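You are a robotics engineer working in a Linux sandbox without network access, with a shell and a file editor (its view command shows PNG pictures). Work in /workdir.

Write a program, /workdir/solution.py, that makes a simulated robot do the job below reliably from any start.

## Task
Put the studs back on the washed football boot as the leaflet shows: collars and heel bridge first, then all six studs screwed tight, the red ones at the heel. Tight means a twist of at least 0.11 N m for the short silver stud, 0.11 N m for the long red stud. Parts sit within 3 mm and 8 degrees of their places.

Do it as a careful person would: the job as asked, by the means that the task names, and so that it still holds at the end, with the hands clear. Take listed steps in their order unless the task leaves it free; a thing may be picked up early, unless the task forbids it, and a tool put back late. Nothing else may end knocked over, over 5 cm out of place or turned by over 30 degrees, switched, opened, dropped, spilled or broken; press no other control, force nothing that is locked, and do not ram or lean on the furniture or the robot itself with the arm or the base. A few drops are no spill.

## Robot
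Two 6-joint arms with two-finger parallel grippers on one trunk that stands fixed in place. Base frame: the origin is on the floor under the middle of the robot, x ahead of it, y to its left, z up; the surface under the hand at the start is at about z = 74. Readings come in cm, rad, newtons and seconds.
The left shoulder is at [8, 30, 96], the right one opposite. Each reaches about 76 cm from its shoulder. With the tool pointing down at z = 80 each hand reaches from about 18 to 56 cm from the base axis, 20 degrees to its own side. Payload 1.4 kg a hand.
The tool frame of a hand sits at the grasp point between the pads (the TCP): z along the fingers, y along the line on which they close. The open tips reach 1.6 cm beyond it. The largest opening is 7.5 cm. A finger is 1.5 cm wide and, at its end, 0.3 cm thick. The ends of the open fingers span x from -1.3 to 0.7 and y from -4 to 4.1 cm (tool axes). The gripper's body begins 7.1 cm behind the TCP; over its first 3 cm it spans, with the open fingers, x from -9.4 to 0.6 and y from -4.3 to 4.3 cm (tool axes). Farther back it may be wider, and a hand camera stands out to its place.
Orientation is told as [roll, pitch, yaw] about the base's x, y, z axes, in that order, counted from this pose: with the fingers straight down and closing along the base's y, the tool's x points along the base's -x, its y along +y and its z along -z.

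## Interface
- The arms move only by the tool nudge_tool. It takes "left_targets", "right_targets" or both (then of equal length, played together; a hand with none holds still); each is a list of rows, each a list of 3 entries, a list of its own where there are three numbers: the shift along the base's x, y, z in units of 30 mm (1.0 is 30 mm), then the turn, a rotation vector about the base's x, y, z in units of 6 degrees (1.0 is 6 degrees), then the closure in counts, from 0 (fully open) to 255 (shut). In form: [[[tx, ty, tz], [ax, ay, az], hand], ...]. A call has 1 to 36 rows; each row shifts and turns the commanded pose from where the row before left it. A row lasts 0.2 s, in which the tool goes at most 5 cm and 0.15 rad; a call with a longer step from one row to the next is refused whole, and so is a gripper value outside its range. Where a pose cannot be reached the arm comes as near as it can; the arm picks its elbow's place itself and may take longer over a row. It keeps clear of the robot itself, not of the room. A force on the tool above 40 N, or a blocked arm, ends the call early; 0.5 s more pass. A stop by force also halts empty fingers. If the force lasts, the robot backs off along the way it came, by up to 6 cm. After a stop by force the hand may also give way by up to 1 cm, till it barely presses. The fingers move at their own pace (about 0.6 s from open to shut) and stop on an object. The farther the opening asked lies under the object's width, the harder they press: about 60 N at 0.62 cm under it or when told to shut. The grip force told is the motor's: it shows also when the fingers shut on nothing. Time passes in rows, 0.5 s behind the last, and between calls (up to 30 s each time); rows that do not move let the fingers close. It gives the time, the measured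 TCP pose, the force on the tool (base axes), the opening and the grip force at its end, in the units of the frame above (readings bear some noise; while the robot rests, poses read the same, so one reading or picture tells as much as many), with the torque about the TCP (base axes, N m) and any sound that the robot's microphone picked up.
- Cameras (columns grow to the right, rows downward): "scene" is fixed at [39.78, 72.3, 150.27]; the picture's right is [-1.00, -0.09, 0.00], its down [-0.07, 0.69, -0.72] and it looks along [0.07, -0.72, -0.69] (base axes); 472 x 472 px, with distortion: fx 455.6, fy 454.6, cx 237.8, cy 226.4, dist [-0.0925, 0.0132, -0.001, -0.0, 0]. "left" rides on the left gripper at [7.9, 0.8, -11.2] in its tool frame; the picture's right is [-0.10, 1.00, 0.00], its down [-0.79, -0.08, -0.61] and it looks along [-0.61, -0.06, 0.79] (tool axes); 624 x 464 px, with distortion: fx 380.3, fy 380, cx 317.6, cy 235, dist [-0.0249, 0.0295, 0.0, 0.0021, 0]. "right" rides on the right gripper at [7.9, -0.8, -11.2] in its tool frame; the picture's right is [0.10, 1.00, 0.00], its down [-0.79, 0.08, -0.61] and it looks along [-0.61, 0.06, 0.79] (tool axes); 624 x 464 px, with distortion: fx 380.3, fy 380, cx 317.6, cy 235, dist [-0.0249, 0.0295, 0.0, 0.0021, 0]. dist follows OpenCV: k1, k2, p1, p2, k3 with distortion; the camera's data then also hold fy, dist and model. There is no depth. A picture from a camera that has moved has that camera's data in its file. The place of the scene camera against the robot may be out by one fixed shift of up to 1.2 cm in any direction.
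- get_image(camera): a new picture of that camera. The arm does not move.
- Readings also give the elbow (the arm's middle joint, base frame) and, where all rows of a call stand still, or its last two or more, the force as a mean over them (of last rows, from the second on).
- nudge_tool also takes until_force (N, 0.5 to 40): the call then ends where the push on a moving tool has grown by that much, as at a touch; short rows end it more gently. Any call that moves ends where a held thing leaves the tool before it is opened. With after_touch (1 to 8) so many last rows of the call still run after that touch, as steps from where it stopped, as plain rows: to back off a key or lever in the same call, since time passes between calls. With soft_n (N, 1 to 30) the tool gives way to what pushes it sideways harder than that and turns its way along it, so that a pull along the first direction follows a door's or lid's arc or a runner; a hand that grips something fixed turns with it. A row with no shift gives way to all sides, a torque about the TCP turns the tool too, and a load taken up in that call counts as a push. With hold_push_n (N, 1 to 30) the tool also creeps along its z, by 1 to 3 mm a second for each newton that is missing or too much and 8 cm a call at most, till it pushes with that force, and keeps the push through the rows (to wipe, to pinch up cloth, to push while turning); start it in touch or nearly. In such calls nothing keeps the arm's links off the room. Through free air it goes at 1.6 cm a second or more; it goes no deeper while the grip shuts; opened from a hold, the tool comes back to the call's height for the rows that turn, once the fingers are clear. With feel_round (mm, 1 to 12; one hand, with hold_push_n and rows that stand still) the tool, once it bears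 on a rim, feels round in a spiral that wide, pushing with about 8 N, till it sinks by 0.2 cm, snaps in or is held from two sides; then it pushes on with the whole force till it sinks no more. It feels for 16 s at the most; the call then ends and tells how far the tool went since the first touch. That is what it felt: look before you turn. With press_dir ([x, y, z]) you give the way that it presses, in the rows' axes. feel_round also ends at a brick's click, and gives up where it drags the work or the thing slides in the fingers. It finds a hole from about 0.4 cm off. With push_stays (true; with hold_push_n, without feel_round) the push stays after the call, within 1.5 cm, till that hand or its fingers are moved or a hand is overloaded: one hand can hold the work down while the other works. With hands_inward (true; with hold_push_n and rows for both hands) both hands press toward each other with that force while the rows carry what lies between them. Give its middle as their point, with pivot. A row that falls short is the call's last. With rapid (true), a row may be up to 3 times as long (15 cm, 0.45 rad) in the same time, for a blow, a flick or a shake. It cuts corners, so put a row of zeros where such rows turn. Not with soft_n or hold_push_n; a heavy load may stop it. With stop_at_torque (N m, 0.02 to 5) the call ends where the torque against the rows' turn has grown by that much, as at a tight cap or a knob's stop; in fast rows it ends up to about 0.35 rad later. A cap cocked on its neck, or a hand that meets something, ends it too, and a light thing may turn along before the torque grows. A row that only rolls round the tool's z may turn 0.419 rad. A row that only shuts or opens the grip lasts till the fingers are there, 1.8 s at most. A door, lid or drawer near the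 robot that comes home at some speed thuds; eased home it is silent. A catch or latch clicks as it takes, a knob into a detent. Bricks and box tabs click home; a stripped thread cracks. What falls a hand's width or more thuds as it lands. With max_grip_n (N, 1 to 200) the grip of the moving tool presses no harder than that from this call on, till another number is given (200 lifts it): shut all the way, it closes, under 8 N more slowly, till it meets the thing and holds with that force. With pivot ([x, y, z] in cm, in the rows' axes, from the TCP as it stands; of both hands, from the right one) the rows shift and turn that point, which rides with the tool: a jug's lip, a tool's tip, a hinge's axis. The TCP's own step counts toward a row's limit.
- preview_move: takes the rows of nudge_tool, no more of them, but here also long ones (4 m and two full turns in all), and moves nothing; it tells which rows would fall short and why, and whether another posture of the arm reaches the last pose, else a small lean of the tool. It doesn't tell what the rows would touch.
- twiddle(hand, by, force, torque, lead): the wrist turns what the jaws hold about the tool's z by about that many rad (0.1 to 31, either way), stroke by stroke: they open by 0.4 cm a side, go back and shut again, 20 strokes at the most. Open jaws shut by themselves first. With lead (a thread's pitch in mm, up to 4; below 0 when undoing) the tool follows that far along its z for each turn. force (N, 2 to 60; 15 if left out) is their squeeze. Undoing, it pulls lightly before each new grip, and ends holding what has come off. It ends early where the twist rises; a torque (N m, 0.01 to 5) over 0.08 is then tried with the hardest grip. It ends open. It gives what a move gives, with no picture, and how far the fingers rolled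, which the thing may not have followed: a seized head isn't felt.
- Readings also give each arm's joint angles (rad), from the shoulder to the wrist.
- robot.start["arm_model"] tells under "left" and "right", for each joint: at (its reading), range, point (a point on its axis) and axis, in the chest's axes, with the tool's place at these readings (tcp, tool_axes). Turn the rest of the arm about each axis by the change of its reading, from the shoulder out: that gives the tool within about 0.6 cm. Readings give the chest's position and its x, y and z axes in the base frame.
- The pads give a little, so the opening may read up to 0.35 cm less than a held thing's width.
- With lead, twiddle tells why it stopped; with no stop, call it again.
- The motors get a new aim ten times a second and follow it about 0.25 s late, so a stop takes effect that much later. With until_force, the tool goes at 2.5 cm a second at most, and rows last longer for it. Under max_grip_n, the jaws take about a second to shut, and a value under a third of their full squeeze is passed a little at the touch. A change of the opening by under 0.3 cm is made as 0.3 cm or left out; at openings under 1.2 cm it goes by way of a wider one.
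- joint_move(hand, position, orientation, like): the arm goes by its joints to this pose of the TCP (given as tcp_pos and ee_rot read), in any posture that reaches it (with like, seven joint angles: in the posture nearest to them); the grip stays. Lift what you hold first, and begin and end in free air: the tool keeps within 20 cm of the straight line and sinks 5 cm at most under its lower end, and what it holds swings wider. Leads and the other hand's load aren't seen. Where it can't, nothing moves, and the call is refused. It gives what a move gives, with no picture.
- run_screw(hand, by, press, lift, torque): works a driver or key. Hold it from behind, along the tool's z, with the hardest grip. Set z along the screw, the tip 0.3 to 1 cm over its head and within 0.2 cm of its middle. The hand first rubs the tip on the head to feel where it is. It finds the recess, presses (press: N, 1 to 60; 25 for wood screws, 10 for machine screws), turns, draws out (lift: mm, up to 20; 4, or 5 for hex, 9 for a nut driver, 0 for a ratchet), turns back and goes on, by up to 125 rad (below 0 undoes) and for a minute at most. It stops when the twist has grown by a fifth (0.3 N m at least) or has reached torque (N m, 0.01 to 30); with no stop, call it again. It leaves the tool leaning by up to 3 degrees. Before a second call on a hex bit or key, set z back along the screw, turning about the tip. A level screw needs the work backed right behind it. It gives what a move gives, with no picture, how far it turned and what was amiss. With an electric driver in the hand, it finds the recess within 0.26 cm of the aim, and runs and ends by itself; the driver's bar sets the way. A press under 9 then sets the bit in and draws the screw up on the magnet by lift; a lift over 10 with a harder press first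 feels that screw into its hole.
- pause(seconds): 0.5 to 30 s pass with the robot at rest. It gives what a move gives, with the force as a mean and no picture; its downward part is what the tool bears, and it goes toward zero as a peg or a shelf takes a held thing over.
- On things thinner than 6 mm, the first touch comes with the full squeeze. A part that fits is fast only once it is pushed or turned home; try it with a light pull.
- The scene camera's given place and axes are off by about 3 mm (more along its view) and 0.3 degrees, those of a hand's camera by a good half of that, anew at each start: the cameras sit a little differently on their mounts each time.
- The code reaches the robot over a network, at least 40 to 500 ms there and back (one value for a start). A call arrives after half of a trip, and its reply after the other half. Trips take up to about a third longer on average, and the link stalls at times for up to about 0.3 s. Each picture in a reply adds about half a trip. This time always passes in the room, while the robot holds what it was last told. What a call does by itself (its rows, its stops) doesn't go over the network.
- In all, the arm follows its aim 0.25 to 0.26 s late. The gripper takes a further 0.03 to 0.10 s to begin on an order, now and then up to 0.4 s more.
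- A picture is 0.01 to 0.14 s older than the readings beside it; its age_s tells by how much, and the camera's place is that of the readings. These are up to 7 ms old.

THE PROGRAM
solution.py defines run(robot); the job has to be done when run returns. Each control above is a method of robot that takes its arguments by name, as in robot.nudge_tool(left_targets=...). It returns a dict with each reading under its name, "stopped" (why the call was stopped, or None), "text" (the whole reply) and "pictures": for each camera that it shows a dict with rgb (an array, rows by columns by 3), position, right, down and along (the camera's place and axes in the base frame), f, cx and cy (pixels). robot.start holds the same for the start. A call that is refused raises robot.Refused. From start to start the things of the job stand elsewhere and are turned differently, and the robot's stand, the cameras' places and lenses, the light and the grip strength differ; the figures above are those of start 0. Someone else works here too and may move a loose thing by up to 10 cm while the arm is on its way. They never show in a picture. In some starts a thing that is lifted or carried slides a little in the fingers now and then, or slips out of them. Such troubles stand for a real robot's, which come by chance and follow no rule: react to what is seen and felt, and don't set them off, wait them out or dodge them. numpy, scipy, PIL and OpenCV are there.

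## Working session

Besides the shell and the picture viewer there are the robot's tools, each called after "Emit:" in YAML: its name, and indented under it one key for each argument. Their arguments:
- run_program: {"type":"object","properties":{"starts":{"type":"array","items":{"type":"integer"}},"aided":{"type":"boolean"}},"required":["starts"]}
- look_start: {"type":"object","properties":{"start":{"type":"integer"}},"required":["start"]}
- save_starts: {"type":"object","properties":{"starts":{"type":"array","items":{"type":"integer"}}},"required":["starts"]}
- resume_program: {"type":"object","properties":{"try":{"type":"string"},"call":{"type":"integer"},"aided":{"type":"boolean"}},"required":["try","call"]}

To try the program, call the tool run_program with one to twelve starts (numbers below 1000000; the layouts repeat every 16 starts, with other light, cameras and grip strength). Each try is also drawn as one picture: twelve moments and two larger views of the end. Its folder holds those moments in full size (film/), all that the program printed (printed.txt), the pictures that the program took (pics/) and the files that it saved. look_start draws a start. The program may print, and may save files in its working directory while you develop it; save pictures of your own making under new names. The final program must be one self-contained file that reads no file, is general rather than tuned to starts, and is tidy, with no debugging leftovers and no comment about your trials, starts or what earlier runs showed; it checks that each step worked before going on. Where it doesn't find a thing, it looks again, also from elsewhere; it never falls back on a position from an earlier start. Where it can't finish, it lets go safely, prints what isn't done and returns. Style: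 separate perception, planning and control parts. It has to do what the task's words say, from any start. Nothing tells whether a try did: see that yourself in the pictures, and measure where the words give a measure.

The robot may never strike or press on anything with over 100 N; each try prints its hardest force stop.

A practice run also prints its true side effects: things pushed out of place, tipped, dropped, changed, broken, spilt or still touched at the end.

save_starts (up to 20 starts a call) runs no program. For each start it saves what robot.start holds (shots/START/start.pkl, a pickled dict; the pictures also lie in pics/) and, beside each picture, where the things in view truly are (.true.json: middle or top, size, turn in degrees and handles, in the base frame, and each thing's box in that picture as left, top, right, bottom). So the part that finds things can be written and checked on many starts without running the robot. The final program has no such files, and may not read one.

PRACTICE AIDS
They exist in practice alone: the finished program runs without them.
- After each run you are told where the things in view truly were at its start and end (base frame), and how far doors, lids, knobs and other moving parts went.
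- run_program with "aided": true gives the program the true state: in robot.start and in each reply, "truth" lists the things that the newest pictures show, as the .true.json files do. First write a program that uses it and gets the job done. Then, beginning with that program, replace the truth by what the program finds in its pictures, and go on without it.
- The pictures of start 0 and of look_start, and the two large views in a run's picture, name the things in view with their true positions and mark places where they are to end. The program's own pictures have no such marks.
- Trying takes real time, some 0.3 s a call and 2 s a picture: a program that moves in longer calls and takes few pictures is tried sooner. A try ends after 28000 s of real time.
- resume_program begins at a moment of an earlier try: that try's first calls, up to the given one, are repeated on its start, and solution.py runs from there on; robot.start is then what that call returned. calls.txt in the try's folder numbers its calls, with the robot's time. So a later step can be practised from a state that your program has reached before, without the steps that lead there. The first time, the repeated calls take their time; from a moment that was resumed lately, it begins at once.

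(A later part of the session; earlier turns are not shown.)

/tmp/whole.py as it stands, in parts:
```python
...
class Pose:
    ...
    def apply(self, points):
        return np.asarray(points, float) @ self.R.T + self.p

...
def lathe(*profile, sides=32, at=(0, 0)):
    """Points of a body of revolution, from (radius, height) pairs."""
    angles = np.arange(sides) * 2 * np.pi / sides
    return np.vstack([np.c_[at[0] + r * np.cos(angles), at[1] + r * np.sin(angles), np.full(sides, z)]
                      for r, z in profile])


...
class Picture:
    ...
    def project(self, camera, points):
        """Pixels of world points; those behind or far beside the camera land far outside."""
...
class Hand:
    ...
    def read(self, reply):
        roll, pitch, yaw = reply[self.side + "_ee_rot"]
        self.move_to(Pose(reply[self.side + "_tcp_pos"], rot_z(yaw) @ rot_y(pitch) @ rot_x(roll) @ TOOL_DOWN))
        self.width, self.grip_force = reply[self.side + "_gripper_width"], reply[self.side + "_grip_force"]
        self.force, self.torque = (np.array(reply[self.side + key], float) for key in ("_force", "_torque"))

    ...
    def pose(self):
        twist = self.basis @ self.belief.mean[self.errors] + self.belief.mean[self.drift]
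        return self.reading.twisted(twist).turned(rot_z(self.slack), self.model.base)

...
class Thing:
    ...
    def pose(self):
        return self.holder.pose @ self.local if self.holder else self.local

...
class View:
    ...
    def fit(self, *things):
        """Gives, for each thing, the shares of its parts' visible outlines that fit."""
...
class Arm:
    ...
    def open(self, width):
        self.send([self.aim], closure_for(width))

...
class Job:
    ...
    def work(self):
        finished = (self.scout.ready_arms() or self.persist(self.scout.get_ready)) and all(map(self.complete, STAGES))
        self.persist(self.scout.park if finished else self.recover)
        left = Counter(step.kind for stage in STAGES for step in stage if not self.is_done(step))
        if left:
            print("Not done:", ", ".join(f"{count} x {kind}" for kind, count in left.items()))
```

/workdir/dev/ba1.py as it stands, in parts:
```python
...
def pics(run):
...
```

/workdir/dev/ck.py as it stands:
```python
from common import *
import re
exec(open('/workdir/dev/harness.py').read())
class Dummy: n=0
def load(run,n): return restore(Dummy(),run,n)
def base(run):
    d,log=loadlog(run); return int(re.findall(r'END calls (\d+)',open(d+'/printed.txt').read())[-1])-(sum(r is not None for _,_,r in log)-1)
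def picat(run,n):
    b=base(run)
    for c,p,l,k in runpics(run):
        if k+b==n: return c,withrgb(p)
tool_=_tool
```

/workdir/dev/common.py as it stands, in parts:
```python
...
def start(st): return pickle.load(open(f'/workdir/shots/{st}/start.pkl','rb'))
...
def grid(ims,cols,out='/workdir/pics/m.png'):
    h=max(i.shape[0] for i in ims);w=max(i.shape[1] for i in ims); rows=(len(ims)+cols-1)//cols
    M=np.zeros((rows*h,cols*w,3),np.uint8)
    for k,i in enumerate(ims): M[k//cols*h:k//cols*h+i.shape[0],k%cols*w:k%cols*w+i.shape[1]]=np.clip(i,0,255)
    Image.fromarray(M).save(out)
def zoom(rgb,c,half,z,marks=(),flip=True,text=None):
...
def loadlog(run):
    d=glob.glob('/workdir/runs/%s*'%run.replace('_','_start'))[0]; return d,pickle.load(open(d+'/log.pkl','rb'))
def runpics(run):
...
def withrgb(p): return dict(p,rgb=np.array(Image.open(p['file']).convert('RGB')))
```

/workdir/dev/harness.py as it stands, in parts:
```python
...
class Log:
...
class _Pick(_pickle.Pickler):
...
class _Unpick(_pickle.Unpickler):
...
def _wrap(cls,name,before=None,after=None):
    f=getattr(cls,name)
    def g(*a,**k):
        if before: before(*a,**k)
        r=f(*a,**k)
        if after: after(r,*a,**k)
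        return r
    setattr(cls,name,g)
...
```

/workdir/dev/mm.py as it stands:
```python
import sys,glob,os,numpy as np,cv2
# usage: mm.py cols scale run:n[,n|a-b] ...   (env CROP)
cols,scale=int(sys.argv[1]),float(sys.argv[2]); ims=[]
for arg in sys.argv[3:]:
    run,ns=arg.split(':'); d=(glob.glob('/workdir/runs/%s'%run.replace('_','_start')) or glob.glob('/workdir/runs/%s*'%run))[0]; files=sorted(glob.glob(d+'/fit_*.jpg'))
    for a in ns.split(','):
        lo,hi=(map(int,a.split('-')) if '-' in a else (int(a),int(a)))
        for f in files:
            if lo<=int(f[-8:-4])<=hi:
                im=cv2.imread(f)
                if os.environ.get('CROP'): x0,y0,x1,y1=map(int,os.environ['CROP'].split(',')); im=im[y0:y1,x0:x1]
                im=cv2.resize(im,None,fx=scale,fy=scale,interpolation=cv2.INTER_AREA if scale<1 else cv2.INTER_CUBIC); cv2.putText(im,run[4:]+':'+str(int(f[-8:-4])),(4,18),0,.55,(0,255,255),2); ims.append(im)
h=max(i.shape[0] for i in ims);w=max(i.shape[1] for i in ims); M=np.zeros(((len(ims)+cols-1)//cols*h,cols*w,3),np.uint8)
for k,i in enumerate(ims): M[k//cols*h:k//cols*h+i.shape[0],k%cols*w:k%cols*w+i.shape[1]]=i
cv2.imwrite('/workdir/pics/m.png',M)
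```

```bash
cd /workdir/dev; for r in 104:190-260 110:165-310 97:165-240 98:180-315; do n=${r%%:*}; a=${r##*:}; echo "== $n"; awk -v lo=${a%%-*} -v hi=${a##*-} '$1>=lo && $1<=hi' ../runs/027_start$n/trace.txt | grep -v "study\|route\|fit wo" | cut -c1-125; done | head -190
```

```text
== 104
190 lowered [ 0.09 -0.01  0.06] l p [46.1  -0.6  91.54] lag [ 0.16 -0.24  0.92] F [ 1.1 -1.8  4.6] w 1.99
194  fit co1.00 | co1.00 | co1.00 | co1.00
194 seated [46.51 -0.93 89.57] ([46.6, -1.0, 89.8], -168.0, 0)
194 CHECKPOINT Step(kind='bridge', socket=array([0., 0., 0.])) t=279
194 choose 0.53 left bridge [73.07 21.07 74.  ] grip [75.1  19.14 75.71] y-203 t50 to [34.83  2.91 74.  ]
198  fit br0.96 br1.00 br0.97
198  refit True bridge [73.54 21.11 74.  ] h-234
198 choose 0.41 left bridge [73.54 21.11 74.  ] grip [75.52 19.12 75.71] y-204 t50 to [34.76  2.95 74.  ]
200  fit br1.00 br0.88 br0.82
200  refit True bridge [73.58 21.12 74.  ] h-234
203  fit br0.84 br0.76 br1.00
203  refit True bridge [73.58 21.15 74.  ] h-234
205  shut l p [71.66 23.14 75.54] lag [ 0.04 -0.16  0.12] F [-14.5   0.7   1.8] w 1.99
206 took 1.99 [-0.09  0.   -0.14]
207  STOP stopped in row 4 (left hand): the held thing left the tool; the comman l p [65.39 24.25 85.19] lag [0. 0. 0.] F [ 0
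208 MISHAP the left hand is empty  
211  fit br1.00 br1.00 | co1.00 | co1.00 | co1.00 | co1.00
211  fit 
211 CHECKPOINT Step(kind='bridge', socket=array([0., 0., 0.])) t=313
211 choose 0.67 left bridge [70.47 23.44 74.  ] grip [72.38 21.54 75.78] y-203 t45 to [34.7   2.91 74.  ]
213  fit br0.96 br1.00 br0.91
213  refit True bridge [69.99 23.96 74.  ] h-234
213 choose 0.67 left bridge [69.99 23.96 74.  ] grip [71.88 22.05 75.78] y-204 t45 to [34.69  2.93 74.  ]
215  fit br1.00 br0.79 br0.94
215  refit True bridge [69.92 23.81 74.  ] h-234
218  fit br0.82 br0.79 br1.00
218  refit True bridge [69.94 23.84 74.  ] h-233
221  shut l p [68.29 25.8  75.76] lag [ 0.11 -0.08  0.18] F [-11.9  -0.7   2.5] w 2.03
222 took 2.03 [ 0.14  0.   -0.15]
226  fit 
226  agree 0.07
226  fit br0.60
229  fit 
229  agree 0.33
229  fit br0.53
233 lowered [ 0.24 -0.03  0.51] l p [34.5   5.08 75.97] lag [ 0.55 -0.51  0.77] F [ 0.2 -0.2  3.2] w 1.99
236 choose 0.92 left bridge [34.86  2.58 74.  ] grip [34.86  1.93 75.89] y90 t33 to [49.73 11.91 89.71]
238  fit br0.78 br1.00 br0.50
238  refit True bridge [35.7  2.1 74. ] h-263
238 choose 0.93 left bridge [35.7  2.1 74. ] grip [35.78  1.45 75.89] y-263 t33 to [49.77 11.86 89.69]
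240  fit br0.87 br0.92 br0.52
240  refit True bridge [35.63  2.11 74.  ] h-263
243  fit br0.96 br0.57
243  refit True bridge [35.63  2.09 74.  ] h-263
246  shut l p [35.55  2.73 75.9 ] lag [0.   0.02 0.06] F [ 2.6 -1.2 -0.3] w 1.29
247 took 1.29 [0.01 0.   0.01]
250  fit br1.00 br1.00 | co1.00
250  agree 0.72
252  fit br1.00 | co1.00
252  agree 0.56
259 lowered [-0.02 -0.15 -0.2 ] l p [49.17 11.63 91.33] lag [0.29 0.08 0.8 ] F [ 3.1 -0.3  6.4] w 1.29
== 110
166 lowered [ 0.41 -0.36  0.1 ] l p [33.93 12.51 75.77] lag [ 0.35 -0.11  0.81] F [-2.5  2.4  6. ] w 1.29
169 choose 0.94 left bridge [34.89 12.64 74.  ] grip [34.24 12.64 75.89] y0 t33 to [49.34 22.01 89.41]
172  fit br1.00 br0.50 br1.00
172  refit True bridge [35.64 12.24 74.  ] h-165
172 choose 0.92 left bridge [35.64 12.24 74.  ] grip [36.27 12.4  75.89] y-165 t33 to [49.37 22.   89.42]
175  fit 
175  refit False bridge [35.64 12.24 74.  ] h-165
175 MISHAP the bridge is not where it was  
179  fit br1.00 br1.00 | co1.00 | co1.00 | co1.00 | co1.00
179 CHECKPOINT Step(kind='bridge', socket=array([0., 0., 0.])) t=255
179 choose 0.71 left bridge [26.25 14.67 74.  ] grip [26.03 14.62 75.85] y-166 t-15 to [34.42 12.9  74.  ]
181  fit br1.00 br1.00
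181  refit True bridge [26.24 14.66 74.  ] h-165
181 choose 0.71 left bridge [26.24 14.66 74.  ] grip [26.03 14.6  75.85] y-165 t-15 to [34.42 12.89 74.  ]
183  fit br1.00 br1.00
183  refit True bridge [26.05 14.74 74.  ] h-165
186  fit br1.00 br0.81
186  refit True bridge [26.08 14.73 74.  ] h-165
188  shut l p [26.29 14.78 75.91] lag [-0.07  0.11  0.26] F [ 0.6 -0.6  0.3] w 1.32
189 took 1.31 [-0.02  0.    0.06]
192  fit 
192  agree 0.68
194  fit 
194  agree 0.75
202 lowered [-0.05  0.04 -0.03] l p [34.46 12.72 75.89] lag [-0.03 -0.15  0.97] F [-0.7  0.   5.4] w 1.31
205 choose 0.90 left bridge [34.45 12.96 74.  ] grip [34.45 12.31 75.89] y90 t33 to [49.23 22.02 89.35]
207  fit br1.00 br1.00 br0.71
207  refit True bridge [34.51 12.79 74.  ] h-270
207 choose 0.90 left bridge [34.51 12.79 74.  ] grip [34.51 12.14 75.89] y-270 t33 to [49.25 22.01 89.35]
209  fit br0.96 br0.93 br0.56
209  refit True bridge [34.5  12.89 74.  ] h-270
212  fit br1.00 br0.71 br0.48
212  refit True bridge [34.51 12.91 74.  ] h-270
214  shut l p [34.36 13.62 75.73] lag [-0.13  0.13  0.05] F [ 0.2 -0.2  0.8] w 1.29
215 took 1.29 [-0.14 -0.   -0.1 ]
219  fit br1.00 | co1.00
219  agree 0.28
219  fit br0.46
221  fit br1.00 | co1.00
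221  agree 0.54
226 lowered [ 0.09 -0.    0.79] l p [49.2  21.94 91.98] lag [-0.03 -0.02  0.9 ] F [ 2.2 -0.5  5.9] w 1.29
228 lowered [ 0.   -0.04  0.75] l p [49.12 21.9  91.94] lag [-0.03 -0.01  1.13] F [ 2.2 -0.2  5.5] w 1.29
229  fit co1.00
229  agree 0.57
239 lowered [ 0.12 -0.01  0.75] l p [48.92 21.93 91.94] lag [0.66 0.08 0.96] F [ 6.5 -0.8  3.8] w 1.29
241 lowered [0.11 0.01 0.72] l p [48.91 21.95 91.9 ] lag [0.73 0.1  1.18] F [ 2.  -0.7  6.6] w 1.29
242  fit co1.00
242  agree 0.50
248 lowered [-0.04  0.02  0.94] l p [49.35 21.96 92.12] lag [-0.24  0.04  0.85] F [ 0.3 -0.5  4.2] w 1.29
250 lowered [-0.08  0.01  0.9 ] l p [49.31 21.95 92.08] lag [-0.2   0.04  1.07] F [1.  0.7 4.8] w 1.29
251  fit co1.00
251  agree 0.50
260 lowered [ 0.05 -0.04  0.88] l p [49.14 22.14 92.06] lag [ 0.35 -0.31  0.83] F [-2.1  0.1  1.3] w 1.29
262 lowered [-0.03 -0.13  0.78] l p [49.06 22.06 91.96] lag [ 0.35 -0.38  0.98] F [ 0.8 -0.5  3.3] w 1.29
263  fit co0.97
263  agree 0.46
269 lowered [0.11 0.06 0.92] l p [49.2  21.76 92.1 ] lag [0.18 0.27 0.79] F [1.3 0.  3.6] w 1.29
271 lowered [-0.    0.15  0.76] l p [49.09 21.84 91.94] lag [0.14 0.33 0.89] F [1.7 0.9 5.2] w 1.29
272  fit co0.97
272  agree 0.46
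281 lowered [-0.07  0.07  1.21] l p [48.42 22.   92.39] lag [ 1.3  -0.08  0.94] F [ 2.6 -0.9  3.4] w 1.29
283 lowered [-0.33  0.11  1.21] l p [48.17 22.03 92.39] lag [ 1.11 -0.12  1.19] F [ 4.  -0.6  4.4] w 1.29
284  fit co1.00
284  agree 0.46
290 lowered [ 0.15 -0.06  0.93] l p [49.83 21.89 92.11] lag [-0.02 -0.18  0.85] F [ 2.6 -1.5  4.3] w 1.29
292 lowered [0.55 0.01 0.82] l p [50.23 21.96 92.  ] lag [ 0.47 -0.09  1.02] F [-3.6 -1.   2.9] w 1.29
293  fit br1.00 | co1.00
293  agree 0.46
295 MISHAP the bridge does not go home  
299  fit 
299  agree 0.46
301  fit 
301  agree 0.46
305 lowered [0.02 0.02 0.72] l p [34.19 12.94 76.59] lag [0.01 0.1  0.8 ] F [-1.2  1.   7. ] w 1.29
== 97
168  fit co1.00 | co1.00 | co1.00 | co1.00
168 seated [45.35  9.06 89.48] ([46.7, 9.0, 89.8], -111.0, 0)
168 CHECKPOINT Step(kind='bridge', socket=array([0., 0., 0.])) t=220
168 choose 0.33 left bridge [75.55 37.31 74.  ] grip [76.64 37.69 75.67] y-161 t53 to [48.62 21.86 89.48]
171  fit br0.60 br1.00 br0.77
171  refit True bridge [75.56 37.67 74.  ] h-160
171 choose 0.26 left bridge [75.56 37.67 74.  ] grip [76.65 38.07 75.67] y-160 t53 to [48.64 21.86 89.5 ]
173  fit 
173  refit False bridge [75.56 37.67 74.  ] h-160
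173 MISHAP the bridge is not where it was  
176  fit br1.00 br1.00 | co1.00 | co1.00 | co1.00 | co1.00
176 CHECKPOINT Step(kind='bridge', socket=array([0., 0., 0.])) t=233
176 choose 0.33 left bridge [75.65 37.55 74.  ] grip [76.75 37.88 75.67] y-163 t53 to [48.64 21.86 89.5 ]
178  fit br0.63 br1.00 br0.75
178  refit True bridge [75.51 38.12 74.  ] h-161
178 choose 0.32 left bridge [75.51 38.12 74.  ] grip [76.61 38.5  75.67] y-161 t53 to [48.67 21.86 89.52]
180  fit br0.96 br0.74
180  refit True bridge [75.59 38.08 74.  ] h-161
187  fit br0.96 br0.77 br0.77
187  refit True bridge [75.7  38.06 74.  ] h-161
193  shut l p [74.77 37.63 75.67] lag [ 0.34 -0.08  0.23] F [ 4.6 -0.8 -0.6] w 1.3
194 took 1.3 [ 0.11 -0.   -0.12]
197  fit br0.92 br1.00 | co1.00
197  agree 0.23
197  fit 
200  fit br0.62 | co1.00
200  agree 0.23
200  fit 
205 lowered [ 0.34 -0.07  0.53] l p [48.01 21.8  91.68] lag [ 0.48 -0.22  0.79] F [-0.8  0.2  2.6] w 1.3
207 lowered [ 0.74 -0.04  0.56] l p [48.41 21.83 91.7 ] lag [ 0.94 -0.18  1.1 ] F [ 2.  -0.7  1.8] w 1.3
208  fit co0.91
208  agree 0.26
208  fit 
221 lowered [0.07 0.05 0.34] l p [47.45 21.9  91.47] lag [ 0.27 -0.11  0.89] F [-3.6  0.4  6.8] w 1.3
223 lowered [0.08 0.2  0.27] l p [47.46 22.05 91.41] lag [ 0.33 -0.08  1.08] F [-5.3  0.3  7.9] w 1.3
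224  fit co0.94
224  agree 0.20
224  fit br0.48
230  fit co1.00 | co1.00 | co1.00 | br0.64 br0.89 br0.62
230 seated [48.7  21.87 89.45] ([50.0, 21.8, 89.8], -91.0, 0)
232  fit co1.00 | co1.00 | co1.00 | co1.00 | br1.00 br0.56
232 CHECKPOINT Step(kind='silver stud', socket=array([  2.5, -18.8,   0. ])) t=294
232 choose 1.00 left silver stud [ 43.56 -13.24  76.  ] grip [ 43.12 -13.33  77.89] y11 t33 to [51.24  3.07 90.95]
235  refit True silver stud [ 43.43 -13.1   76.  ] h11
235 choose 1.00 left silver stud [ 43.43 -13.1   76.  ] grip [ 42.99 -13.19  77.89] y11 t33 to [51.3   3.08 90.85]
237  refit True silver stud [ 43.36 -13.05  76.  ] h11
== 98
181 lowered [ 0.37 -0.07  0.15] l p [32.38  3.15 76.01] lag [ 0.43 -0.36  0.81] F [-1.6  0.6  3.8] w 2.01
184 choose 0.92 left bridge [34.99  2.83 74.  ] grip [34.34  2.83 75.89] y0 t33 to [49.59 12.18 89.51]
187  fit br1.00 br1.00 br0.41
187  refit True bridge [35.57  2.38 74.  ] h-181
187 choose 0.93 left bridge [35.57  2.38 74.  ] grip [36.22  2.37 75.89] y-181 t33 to [49.59 12.18 89.52]
189  fit br1.00 br0.92 br0.45
189  refit True bridge [35.46  2.51 74.  ] h-181
192  fit br0.89 br0.96 br0.41
192  refit True bridge [35.43  2.48 74.  ] h-181
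195  shut l p [34.76  2.49 75.9 ] lag [-0.05  0.15  0.1 ] F [0.  0.6 1.1] w 1.29
196 took 1.29 [-0.01  0.    0.03]
200  fit br1.00 | co1.00
200  agree 0.05
200  fit br0.42 br0.37
202  fit br1.00 | co1.00
```

```bash
cd /workdir/dev; CROP=190,130,440,380 python mm.py 6 1.25 027_110:212,219,221,229,242,272 027_97:187,197,200,208,224,173 027_98:192,200,202,211,220,282 027_104:218,226,229,243,250,252; python - <<'E'
from common import *
for run,ns in (('027_110',(212,219,221,229,242,272)),('027_97',(173,187,197,200,208,224)),('027_98',range(192,283)),('027_104',(218,226,229,243,250,252))):
    d,log=loadlog(run)
    print(run,[(n,t['centre'],t['yaw'],t['tilt']) for n in ns for t in (log[n][2].get('truth') or []) if 'bridge' in t['name'] and log[n][0]=='get_image'])
E
```

```text
027_110 [(212, [35.1, 12.7, 74.5], 180.0, 0), (219, [49.6, 21.9, 93.2], -91.0, 1), (221, [50.5, 21.7, 91.3], -90.0, 7), (229, [50.3, 21.8, 90.5], -90.0, 10), (242, [50.0, 21.8, 90.4], -90.0, 12), (272, [50.2, 21.7, 90.4], -89.0, 13)]
027_97 [(173, [77.0, 37.8, 74.5], -72.0, 0), (187, [77.0, 37.8, 74.5], -72.0, 0), (197, [50.4, 21.9, 93.0], -90.0, 1), (200, [50.3, 21.7, 91.1], -91.0, 0), (208, [51.2, 21.8, 90.4], -91.0, 3), (224, [50.1, 21.8, 90.2], -91.0, 2)]
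027_98 [(192, [36.0, 2.3, 74.5], 89.0, 0), (200, [50.1, 11.6, 93.6], 90.0, 0), (202, [50.5, 11.8, 91.1], 89.0, 1), (211, [50.9, 11.5, 90.4], 88.0, 2), (222, [50.6, 11.6, 90.4], 89.0, 2), (232, [51.6, 11.5, 90.3], 89.0, 3), (244, [50.8, 12.0, 90.4], 89.0, 2), (255, [51.0, 11.2, 90.4], 88.0, 2), (266, [50.0, 11.8, 89.8], 88.0, 1), (275, [51.8, 11.4, 90.3], 89.0, 2), (282, [29.7, -9.7, 77.3], 28.0, 2)]
027_104 [(218, [70.4, 24.0, 74.5], -143.0, 0), (226, [35.6, 2.5, 77.7], -174.0, 1), (229, [35.7, 2.4, 74.7], -173.0, 4), (243, [35.9, 2.1, 74.5], -172.0, 0), (250, [49.9, 12.0, 93.9], -90.0, 1), (252, [50.0, 11.8, 91.4], -90.0, 1)]
```

View /workdir/pics/m.png

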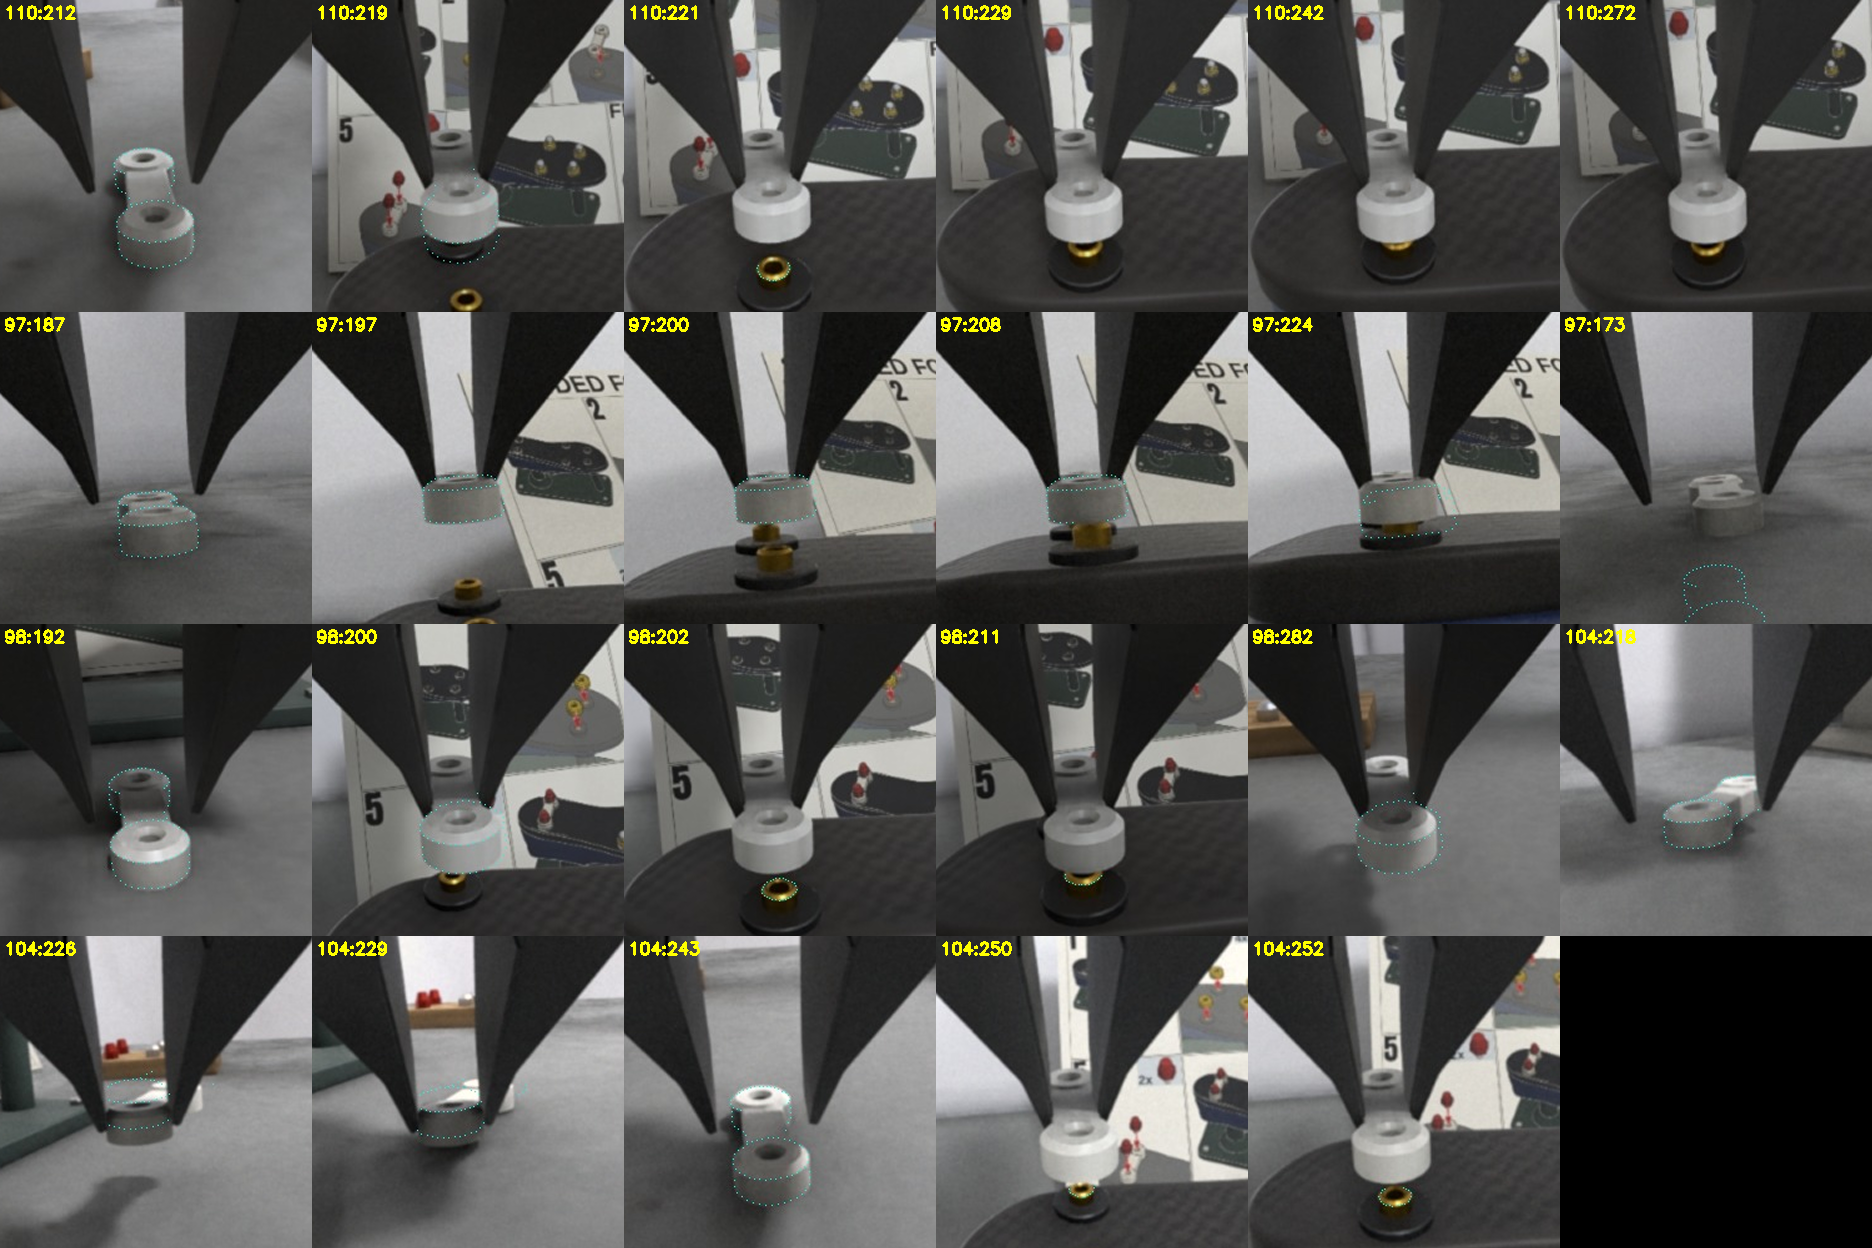

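```bash
cd /workdir/dev; CROP=190,150,440,380 python mm.py 6 1.2 027_102:145-160 027_98:58-70,90-100,905-925 027_104:45-56 | head; python - <<'E'
from common import *
for run,ns in (('027_102',range(140,160)),('027_98',range(55,100)),('027_98',range(905,925))):
    d,log=loadlog(run)
    print(run,[(n,t['name'][:6],t['centre'],t['tilt']) for n in ns for t in (log[n][2].get('truth') or []) if t['centre'][2]>90.6 and t['tilt']>1 and log[n][0]=='get_image'])
E
```

```text
027_102 []
027_98 []
027_98 []
```

View /workdir/pics/m.png

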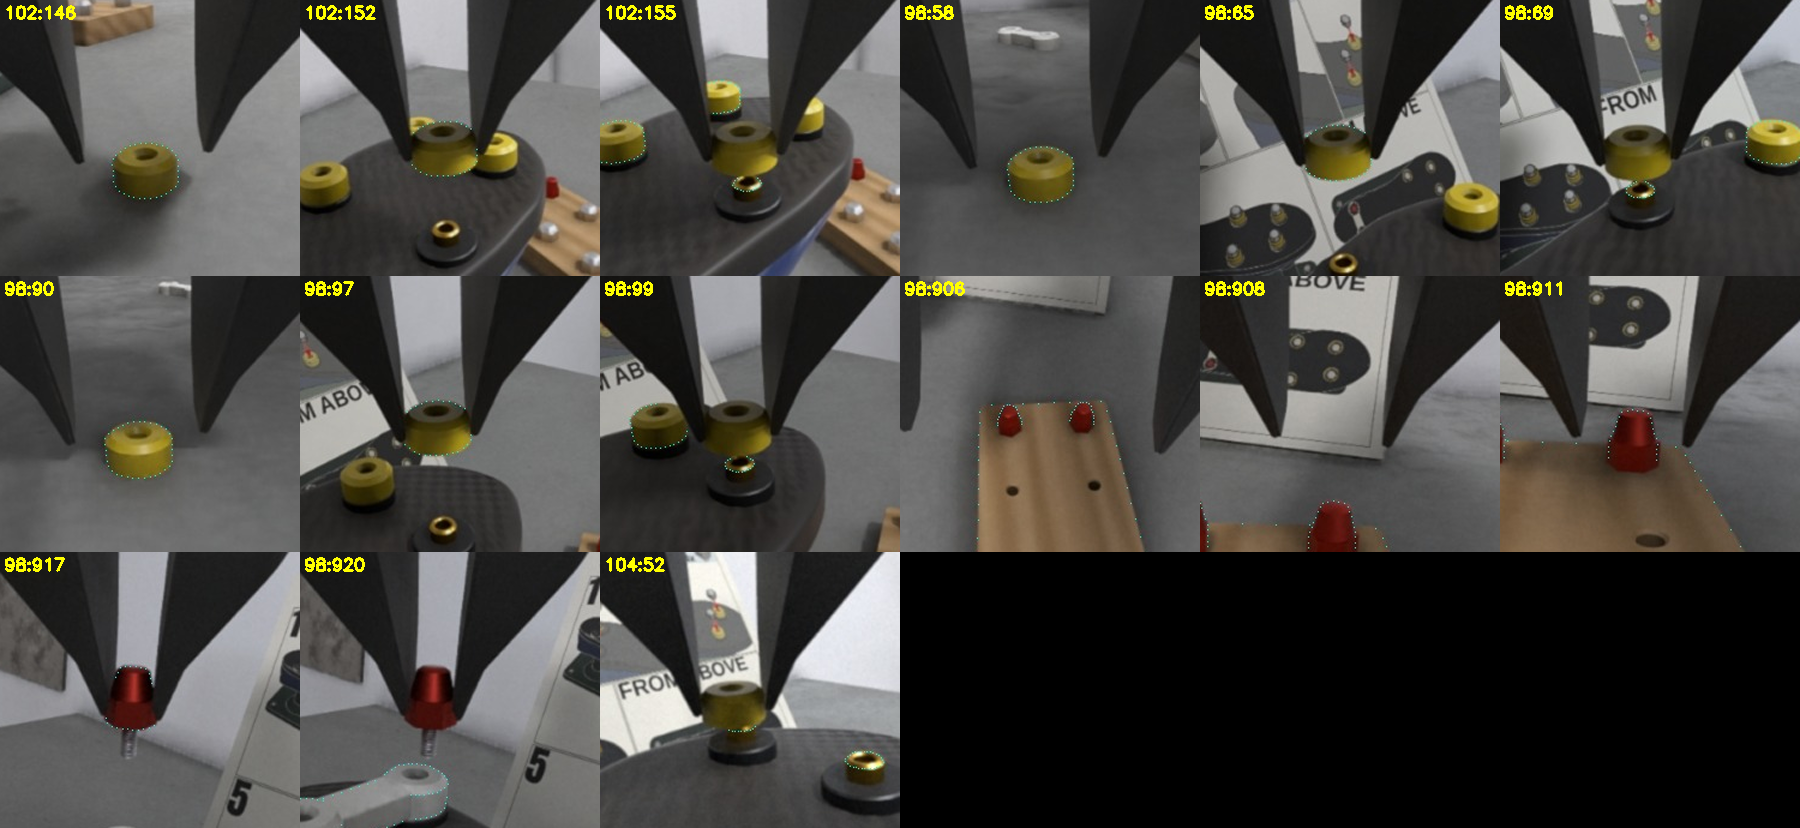

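```bash
cd /workdir/dev; cat replay.py common.py; nproc; diff <(cat ../src/[a-y]_*.py) <(head -n $(cat ../src/[a-y]_*.py | wc -l) ../solution.py) | head -5; ls ../runs/027_start98 | head -30; ls ../runs/027_start98/pics | head
```

```text
from common import *
def runs(pat='01[23]'): return [os.path.basename(d) for d in sorted(glob.glob('/workdir/runs/%s_start*'%pat),key=lambda d:int(d.split('start')[1]))]
class Fake:
    def __init__(s,run):
        d=glob.glob('/workdir/runs/'+run)[0]; s.log=pickle.load(open(d+'/log.pkl','rb')); s.start=dict(s.log[0][2])
        s.start['pictures']={c:withrgb(dict(p,file=d+'/pics/000_%s.png'%c)) for c,p in s.start['pictures'].items()}
        s.pics=iter(runpics(run)); s.truth={}
        for n,kw,r in s.log:
            for t in (r or {}).get('truth') or []: s.truth[(t['name'],round(t['centre'][0]),round(t['centre'][1]))]=t
    def get_image(s,camera):
        c,p,l,n=next(s.pics); assert c==camera; return {'pictures':{c:withrgb(p)}}
def views(run):
    f=Fake(run); rig=Rig(f); sc=Picture(f.start['pictures']['scene']); cam=Thing(rig.belief,sc.told,[.7]*3+[.005]*3)
    yield f,rig,'scene',View(sc,cam,[])
    for A in rig.arms.values():
        A.gripper.parts=gripper_parts(7.5); v=View(Picture(f.start['pictures'][A.side]),A.camera,[A.gripper]); v.fit(A.gripper); yield f,rig,A.side,v
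    for n,kw,r in f.log[1:]:
        if r and 'left_tcp_pos' in r: rig.absorb(r)
        if n=='get_image':
            c=kw['camera']
            yield f,rig,c,(View(Picture(f.get_image(c)['pictures'][c]),cam,[]) if c=='scene' else rig.arms[c].look())
def wire(im,v,pose,piece,col):
    h=cv2.convexHull(np.rint(v.picture.project(v.camera.pose,pose.apply(piece))*8).astype(np.int32)); cv2.polylines(im,[h],True,col,1,cv2.LINE_AA,3)
import sys,pickle,glob,time,json,os
from PIL import Image
import numpy as np
np.set_printoptions(precision=2,suppress=True,linewidth=170)
SRC='\n'.join(open(f).read() for f in sorted(glob.glob('/workdir/src/[a-y]_*.py')))
open('/tmp/whole.py','w').write(SRC)
exec(compile(SRC,'/tmp/whole.py','exec'))
def reading_pose(r,side):
    a=r[side+'_ee_rot']; return Pose(r[side+'_tcp_pos'],rot_z(a[2])@rot_y(a[1])@rot_x(a[0])@TOOL_DOWN)
def start(st): return pickle.load(open(f'/workdir/shots/{st}/start.pkl','rb'))
def logpics(run):
    log=pickle.load(open(glob.glob(f'/workdir/runs/{run}*/log.pkl')[0],'rb')); out=[]; last=None;n=-1
    for name,kw,r in log:
        if r is not None: n+=1
        if r and 'left_tcp_pos' in r: last=r
        if name=='get_image': out.append((kw['camera'],r['pictures'][kw['camera']],last,n))
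    return out
def grid(ims,cols,out='/workdir/pics/m.png'):
    h=max(i.shape[0] for i in ims);w=max(i.shape[1] for i in ims); rows=(len(ims)+cols-1)//cols
    M=np.zeros((rows*h,cols*w,3),np.uint8)
    for k,i in enumerate(ims): M[k//cols*h:k//cols*h+i.shape[0],k%cols*w:k%cols*w+i.shape[1]]=np.clip(i,0,255)
    Image.fromarray(M).save(out)
def zoom(rgb,c,half,z,marks=(),flip=True,text=None):
    u0=np.round(c).astype(int)-half
    im=cv2.getRectSubPix(np.ascontiguousarray(rgb),(2*half,2*half),tuple(map(float,u0+half-.5)))
    im=cv2.resize(im,None,fx=z,fy=z,interpolation=cv2.INTER_CUBIC)
    for U,col in marks:
        for u in np.reshape(U,(-1,2)):
            if np.abs(u).max()<5000: cv2.circle(im,tuple(np.round((u-u0+.5)*z-.5).astype(int)),1,col,-1)
    im=np.ascontiguousarray(im[::-1,::-1] if flip else im)
    if text: cv2.putText(im,text,(2,12),cv2.FONT_HERSHEY_SIMPLEX,.45,(0,255,255),1)
    return im
def plot(series,w=300,h=260,title=''):
    im=np.full((h,w,3),255,np.uint8); S=[(np.arange(len(s[0])),s[0]) if len(s)==1 else s for s in series]
    X=np.concatenate([s[0] for s in S]);Y=np.concatenate([s[1] for s in S]); x0,x1,y0,y1=X.min(),X.max()+1e-9,Y.min(),Y.max()+1e-9
    f=lambda x,y:(int(35+(x-x0)/(x1-x0)*(w-45)),int(h-20-(y-y0)/(y1-y0)*(h-40)))
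    for v in np.linspace(y0,y1,5): cv2.line(im,f(x0,v),f(x1,v),(220,220,220)); cv2.putText(im,'%.3g'%v,(0,f(x0,v)[1]),0,.33,(0,0,0))
    for v in np.linspace(x0,x1,5): cv2.line(im,f(v,y0),f(v,y1),(220,220,220)); cv2.putText(im,'%.3g'%v,(f(v,y0)[0]-10,h-5),0,.33,(0,0,0))
    for (x,y),c in zip(S,[(220,0,0),(0,150,0),(0,0,255),(200,150,0),(180,0,200),(0,170,200)]*3):
        p=np.array([f(a,b) for a,b in zip(x,y)]); cv2.polylines(im,[p],False,c,1,cv2.LINE_AA)
        for u in p: cv2.circle(im,tuple(u),2,c,-1)
    cv2.putText(im,title,(40,12),0,.4,(0,0,0)); return im
def loadlog(run):
    d=glob.glob('/workdir/runs/%s*'%run.replace('_','_start'))[0]; return d,pickle.load(open(d+'/log.pkl','rb'))
def runpics(run):
    d,log=loadlog(run); files=sorted(glob.glob(d+'/pics/*.png'),key=lambda f:int(os.path.basename(f).split('_')[0])); files=[f for f in files if not os.path.basename(f).startswith('000')]
    files=files[len(files)-sum(name=='get_image' for name,_,_ in log):]
    out=[];n=-1;k=0
    for name,kw,r in log:
        if r is not None: n+=1
        if r and 'left_tcp_pos' in r: last=r
        if name=='get_image':
            out.append((kw['camera'],dict(r['pictures'][kw['camera']],file=files[k]),last,n)); k+=1
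    return out
def withrgb(p): return dict(p,rgb=np.array(Image.open(p['file']).convert('RGB')))
2
calls.txt
ck_1050.pkl
ck_114.pkl
ck_1198.pkl
ck_124.pkl
ck_157.pkl
ck_20.pkl
ck_295.pkl
ck_328.pkl
ck_463.pkl
ck_49.pkl
ck_622.pkl
ck_758.pkl
ck_82.pkl
ck_903.pkl
film
film.png
fit_0000.jpg
fit_0005.jpg
fit_0007.jpg
fit_0009.jpg
fit_0011.jpg
fit_0014.jpg
fit_0016.jpg
fit_0018.jpg
fit_0020.jpg
fit_0023.jpg
fit_0025.jpg
fit_0028.jpg
fit_0035.jpg
000_left.json
000_left.png
000_right.json
000_right.png
000_scene.json
000_scene.png
006_scene.json
006_scene.png
009_right.json
009_right.png
```

```bash
cd /workdir/dev; mkdir -p /tmp/snap; cat > playback.py <<'E'
from ck import *
class Playback:
    Refused=RuntimeError
    def __init__(s,run):
        d,s.log=loadlog(run); s.start=dict(s.log[0][2]); s.k=0
        s.start['pictures']={c:withrgb(dict(p,file=d+'/pics/000_%s.png'%c)) for c,p in s.start['pictures'].items()}
        s.pics={n:p for c,p,l,n in runpics(run)}
    def __getattr__(s,name):
        def call(**kw):
            s.k+=1; nm,kw0,r=s.log[s.k]; assert nm==name,(s.k,nm,name)
            return dict(r,pictures={kw['camera']:withrgb(s.pics[s.k])}) if name=='get_image' else r
        return call
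def snap(name,obj):
    with open('/tmp/snap/%s.pkl'%name,'wb') as f: _Pick(f).dump(obj)
def unsnap(path):
    with open(path,'rb') as f: u=_Unpick(f); u.robot=None; return u.load()
if __name__=='__main__':
    run=sys.argv[1]; R=Log(Playback(run)); stop=int(sys.argv[2]); seen=set()
    def hook(v,*things):
        if R.n>stop: sys.exit()
        b=[t for t in things if getattr(t,'kind','')=='bridge']
        if b and R.n not in seen:
            seen.add(R.n); v.picture.maps={}
            tr=[t for t in R.log[-1][2].get('truth') or [] if 'bridge' in t['name']]
            snap('%s_%04d'%(run,R.n),(v,things,b[0],tr))
    _wrap(View,'fit',before=hook); _wrap(View,'agreement',before=hook)
    Job(R).work()
E
(for r in 97:240 98:330 102:277; do python playback.py 027_${r%%:*} ${r##*:} 2>&1 | tail -3; done) & (for r in 104:270 110:345; do python playback.py 027_${r%%:*} ${r##*:} 2>&1 | tail -3; done); wait; ls /tmp/snap | wc -l
```

```text
    _wrap(View,'fit',before=hook); _wrap(View,'agreement',before=hook)
    ^^^^^
NameError: name '_wrap' is not defined. Did you mean: 'wrap'?
    _wrap(View,'fit',before=hook); _wrap(View,'agreement',before=hook)
    ^^^^^
NameError: name '_wrap' is not defined. Did you mean: 'wrap'?
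    _wrap(View,'fit',before=hook); _wrap(View,'agreement',before=hook)
    ^^^^^
NameError: name '_wrap' is not defined. Did you mean: 'wrap'?
    _wrap(View,'fit',before=hook); _wrap(View,'agreement',before=hook)
    ^^^^^
NameError: name '_wrap' is not defined. Did you mean: 'wrap'?
    _wrap(View,'fit',before=hook); _wrap(View,'agreement',before=hook)
    ^^^^^
NameError: name '_wrap' is not defined. Did you mean: 'wrap'?
0
```

```bash
cd /workdir/dev; sed -i 's/^from ck import \*/exec(open("\/workdir\/dev\/ck.py").read())/' playback.py
(for r in 97:240 98:330 102:277; do python playback.py 027_${r%%:*} ${r##*:} 2>&1 | tail -3; done) & (for r in 104:270 110:345; do python playback.py 027_${r%%:*} ${r##*:} 2>&1 | tail -3; done); wait; ls /tmp/snap | wc -l
```

```text
Trouble: the bridge is not where it was.
Trouble: the left hand is empty.
Trouble: the collar is not where it was.
Trouble: the bridge does not go home.
Trouble: the bridge is not where it was.
Trouble: the bridge does not go home.
Trouble: the place for the bridge is out of reach.
Trouble: the place for the bridge is out of reach.
Not done: 1 x bridge, 4 x silver stud, 2 x red stud
96
```

```bash
cd /workdir/dev; cat > t35.py <<'E'
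src=open("/workdir/dev/playback.py").read().split("if __name__")[0]; exec(src)
ims=[]
for name in ('027_110_0212','027_102_0233','027_98_0192','027_104_0243','027_97_0187','027_110_0186'):
    v,things,b,tr=unsnap('/tmp/snap/%s.pkl'%name); v.fit(b); P=v.picture; cam=v.camera.pose
    x=min((2,-2),key=lambda x:np.linalg.norm(b.pose.apply([x,0,0])-cam.p))
    marks=[(P.project(cam,b.pose.apply(lathe((r,z),sides=12,at=(x,0)))),c) for r,z,c in ((0.3,1,(255,0,0)),(0.4,1,(0,255,0)),(0.8,1,(0,0,255)),(1.05,0.8,(255,255,0)),(1.05,0.06,(255,0,255)))]
    ims.append(zoom(P.rgb,P.project(cam,b.pose.apply([x,0,0.7]))[0],40,6,marks))
grid(ims,3)
E
python t35.py
```

```text
(no output)
```

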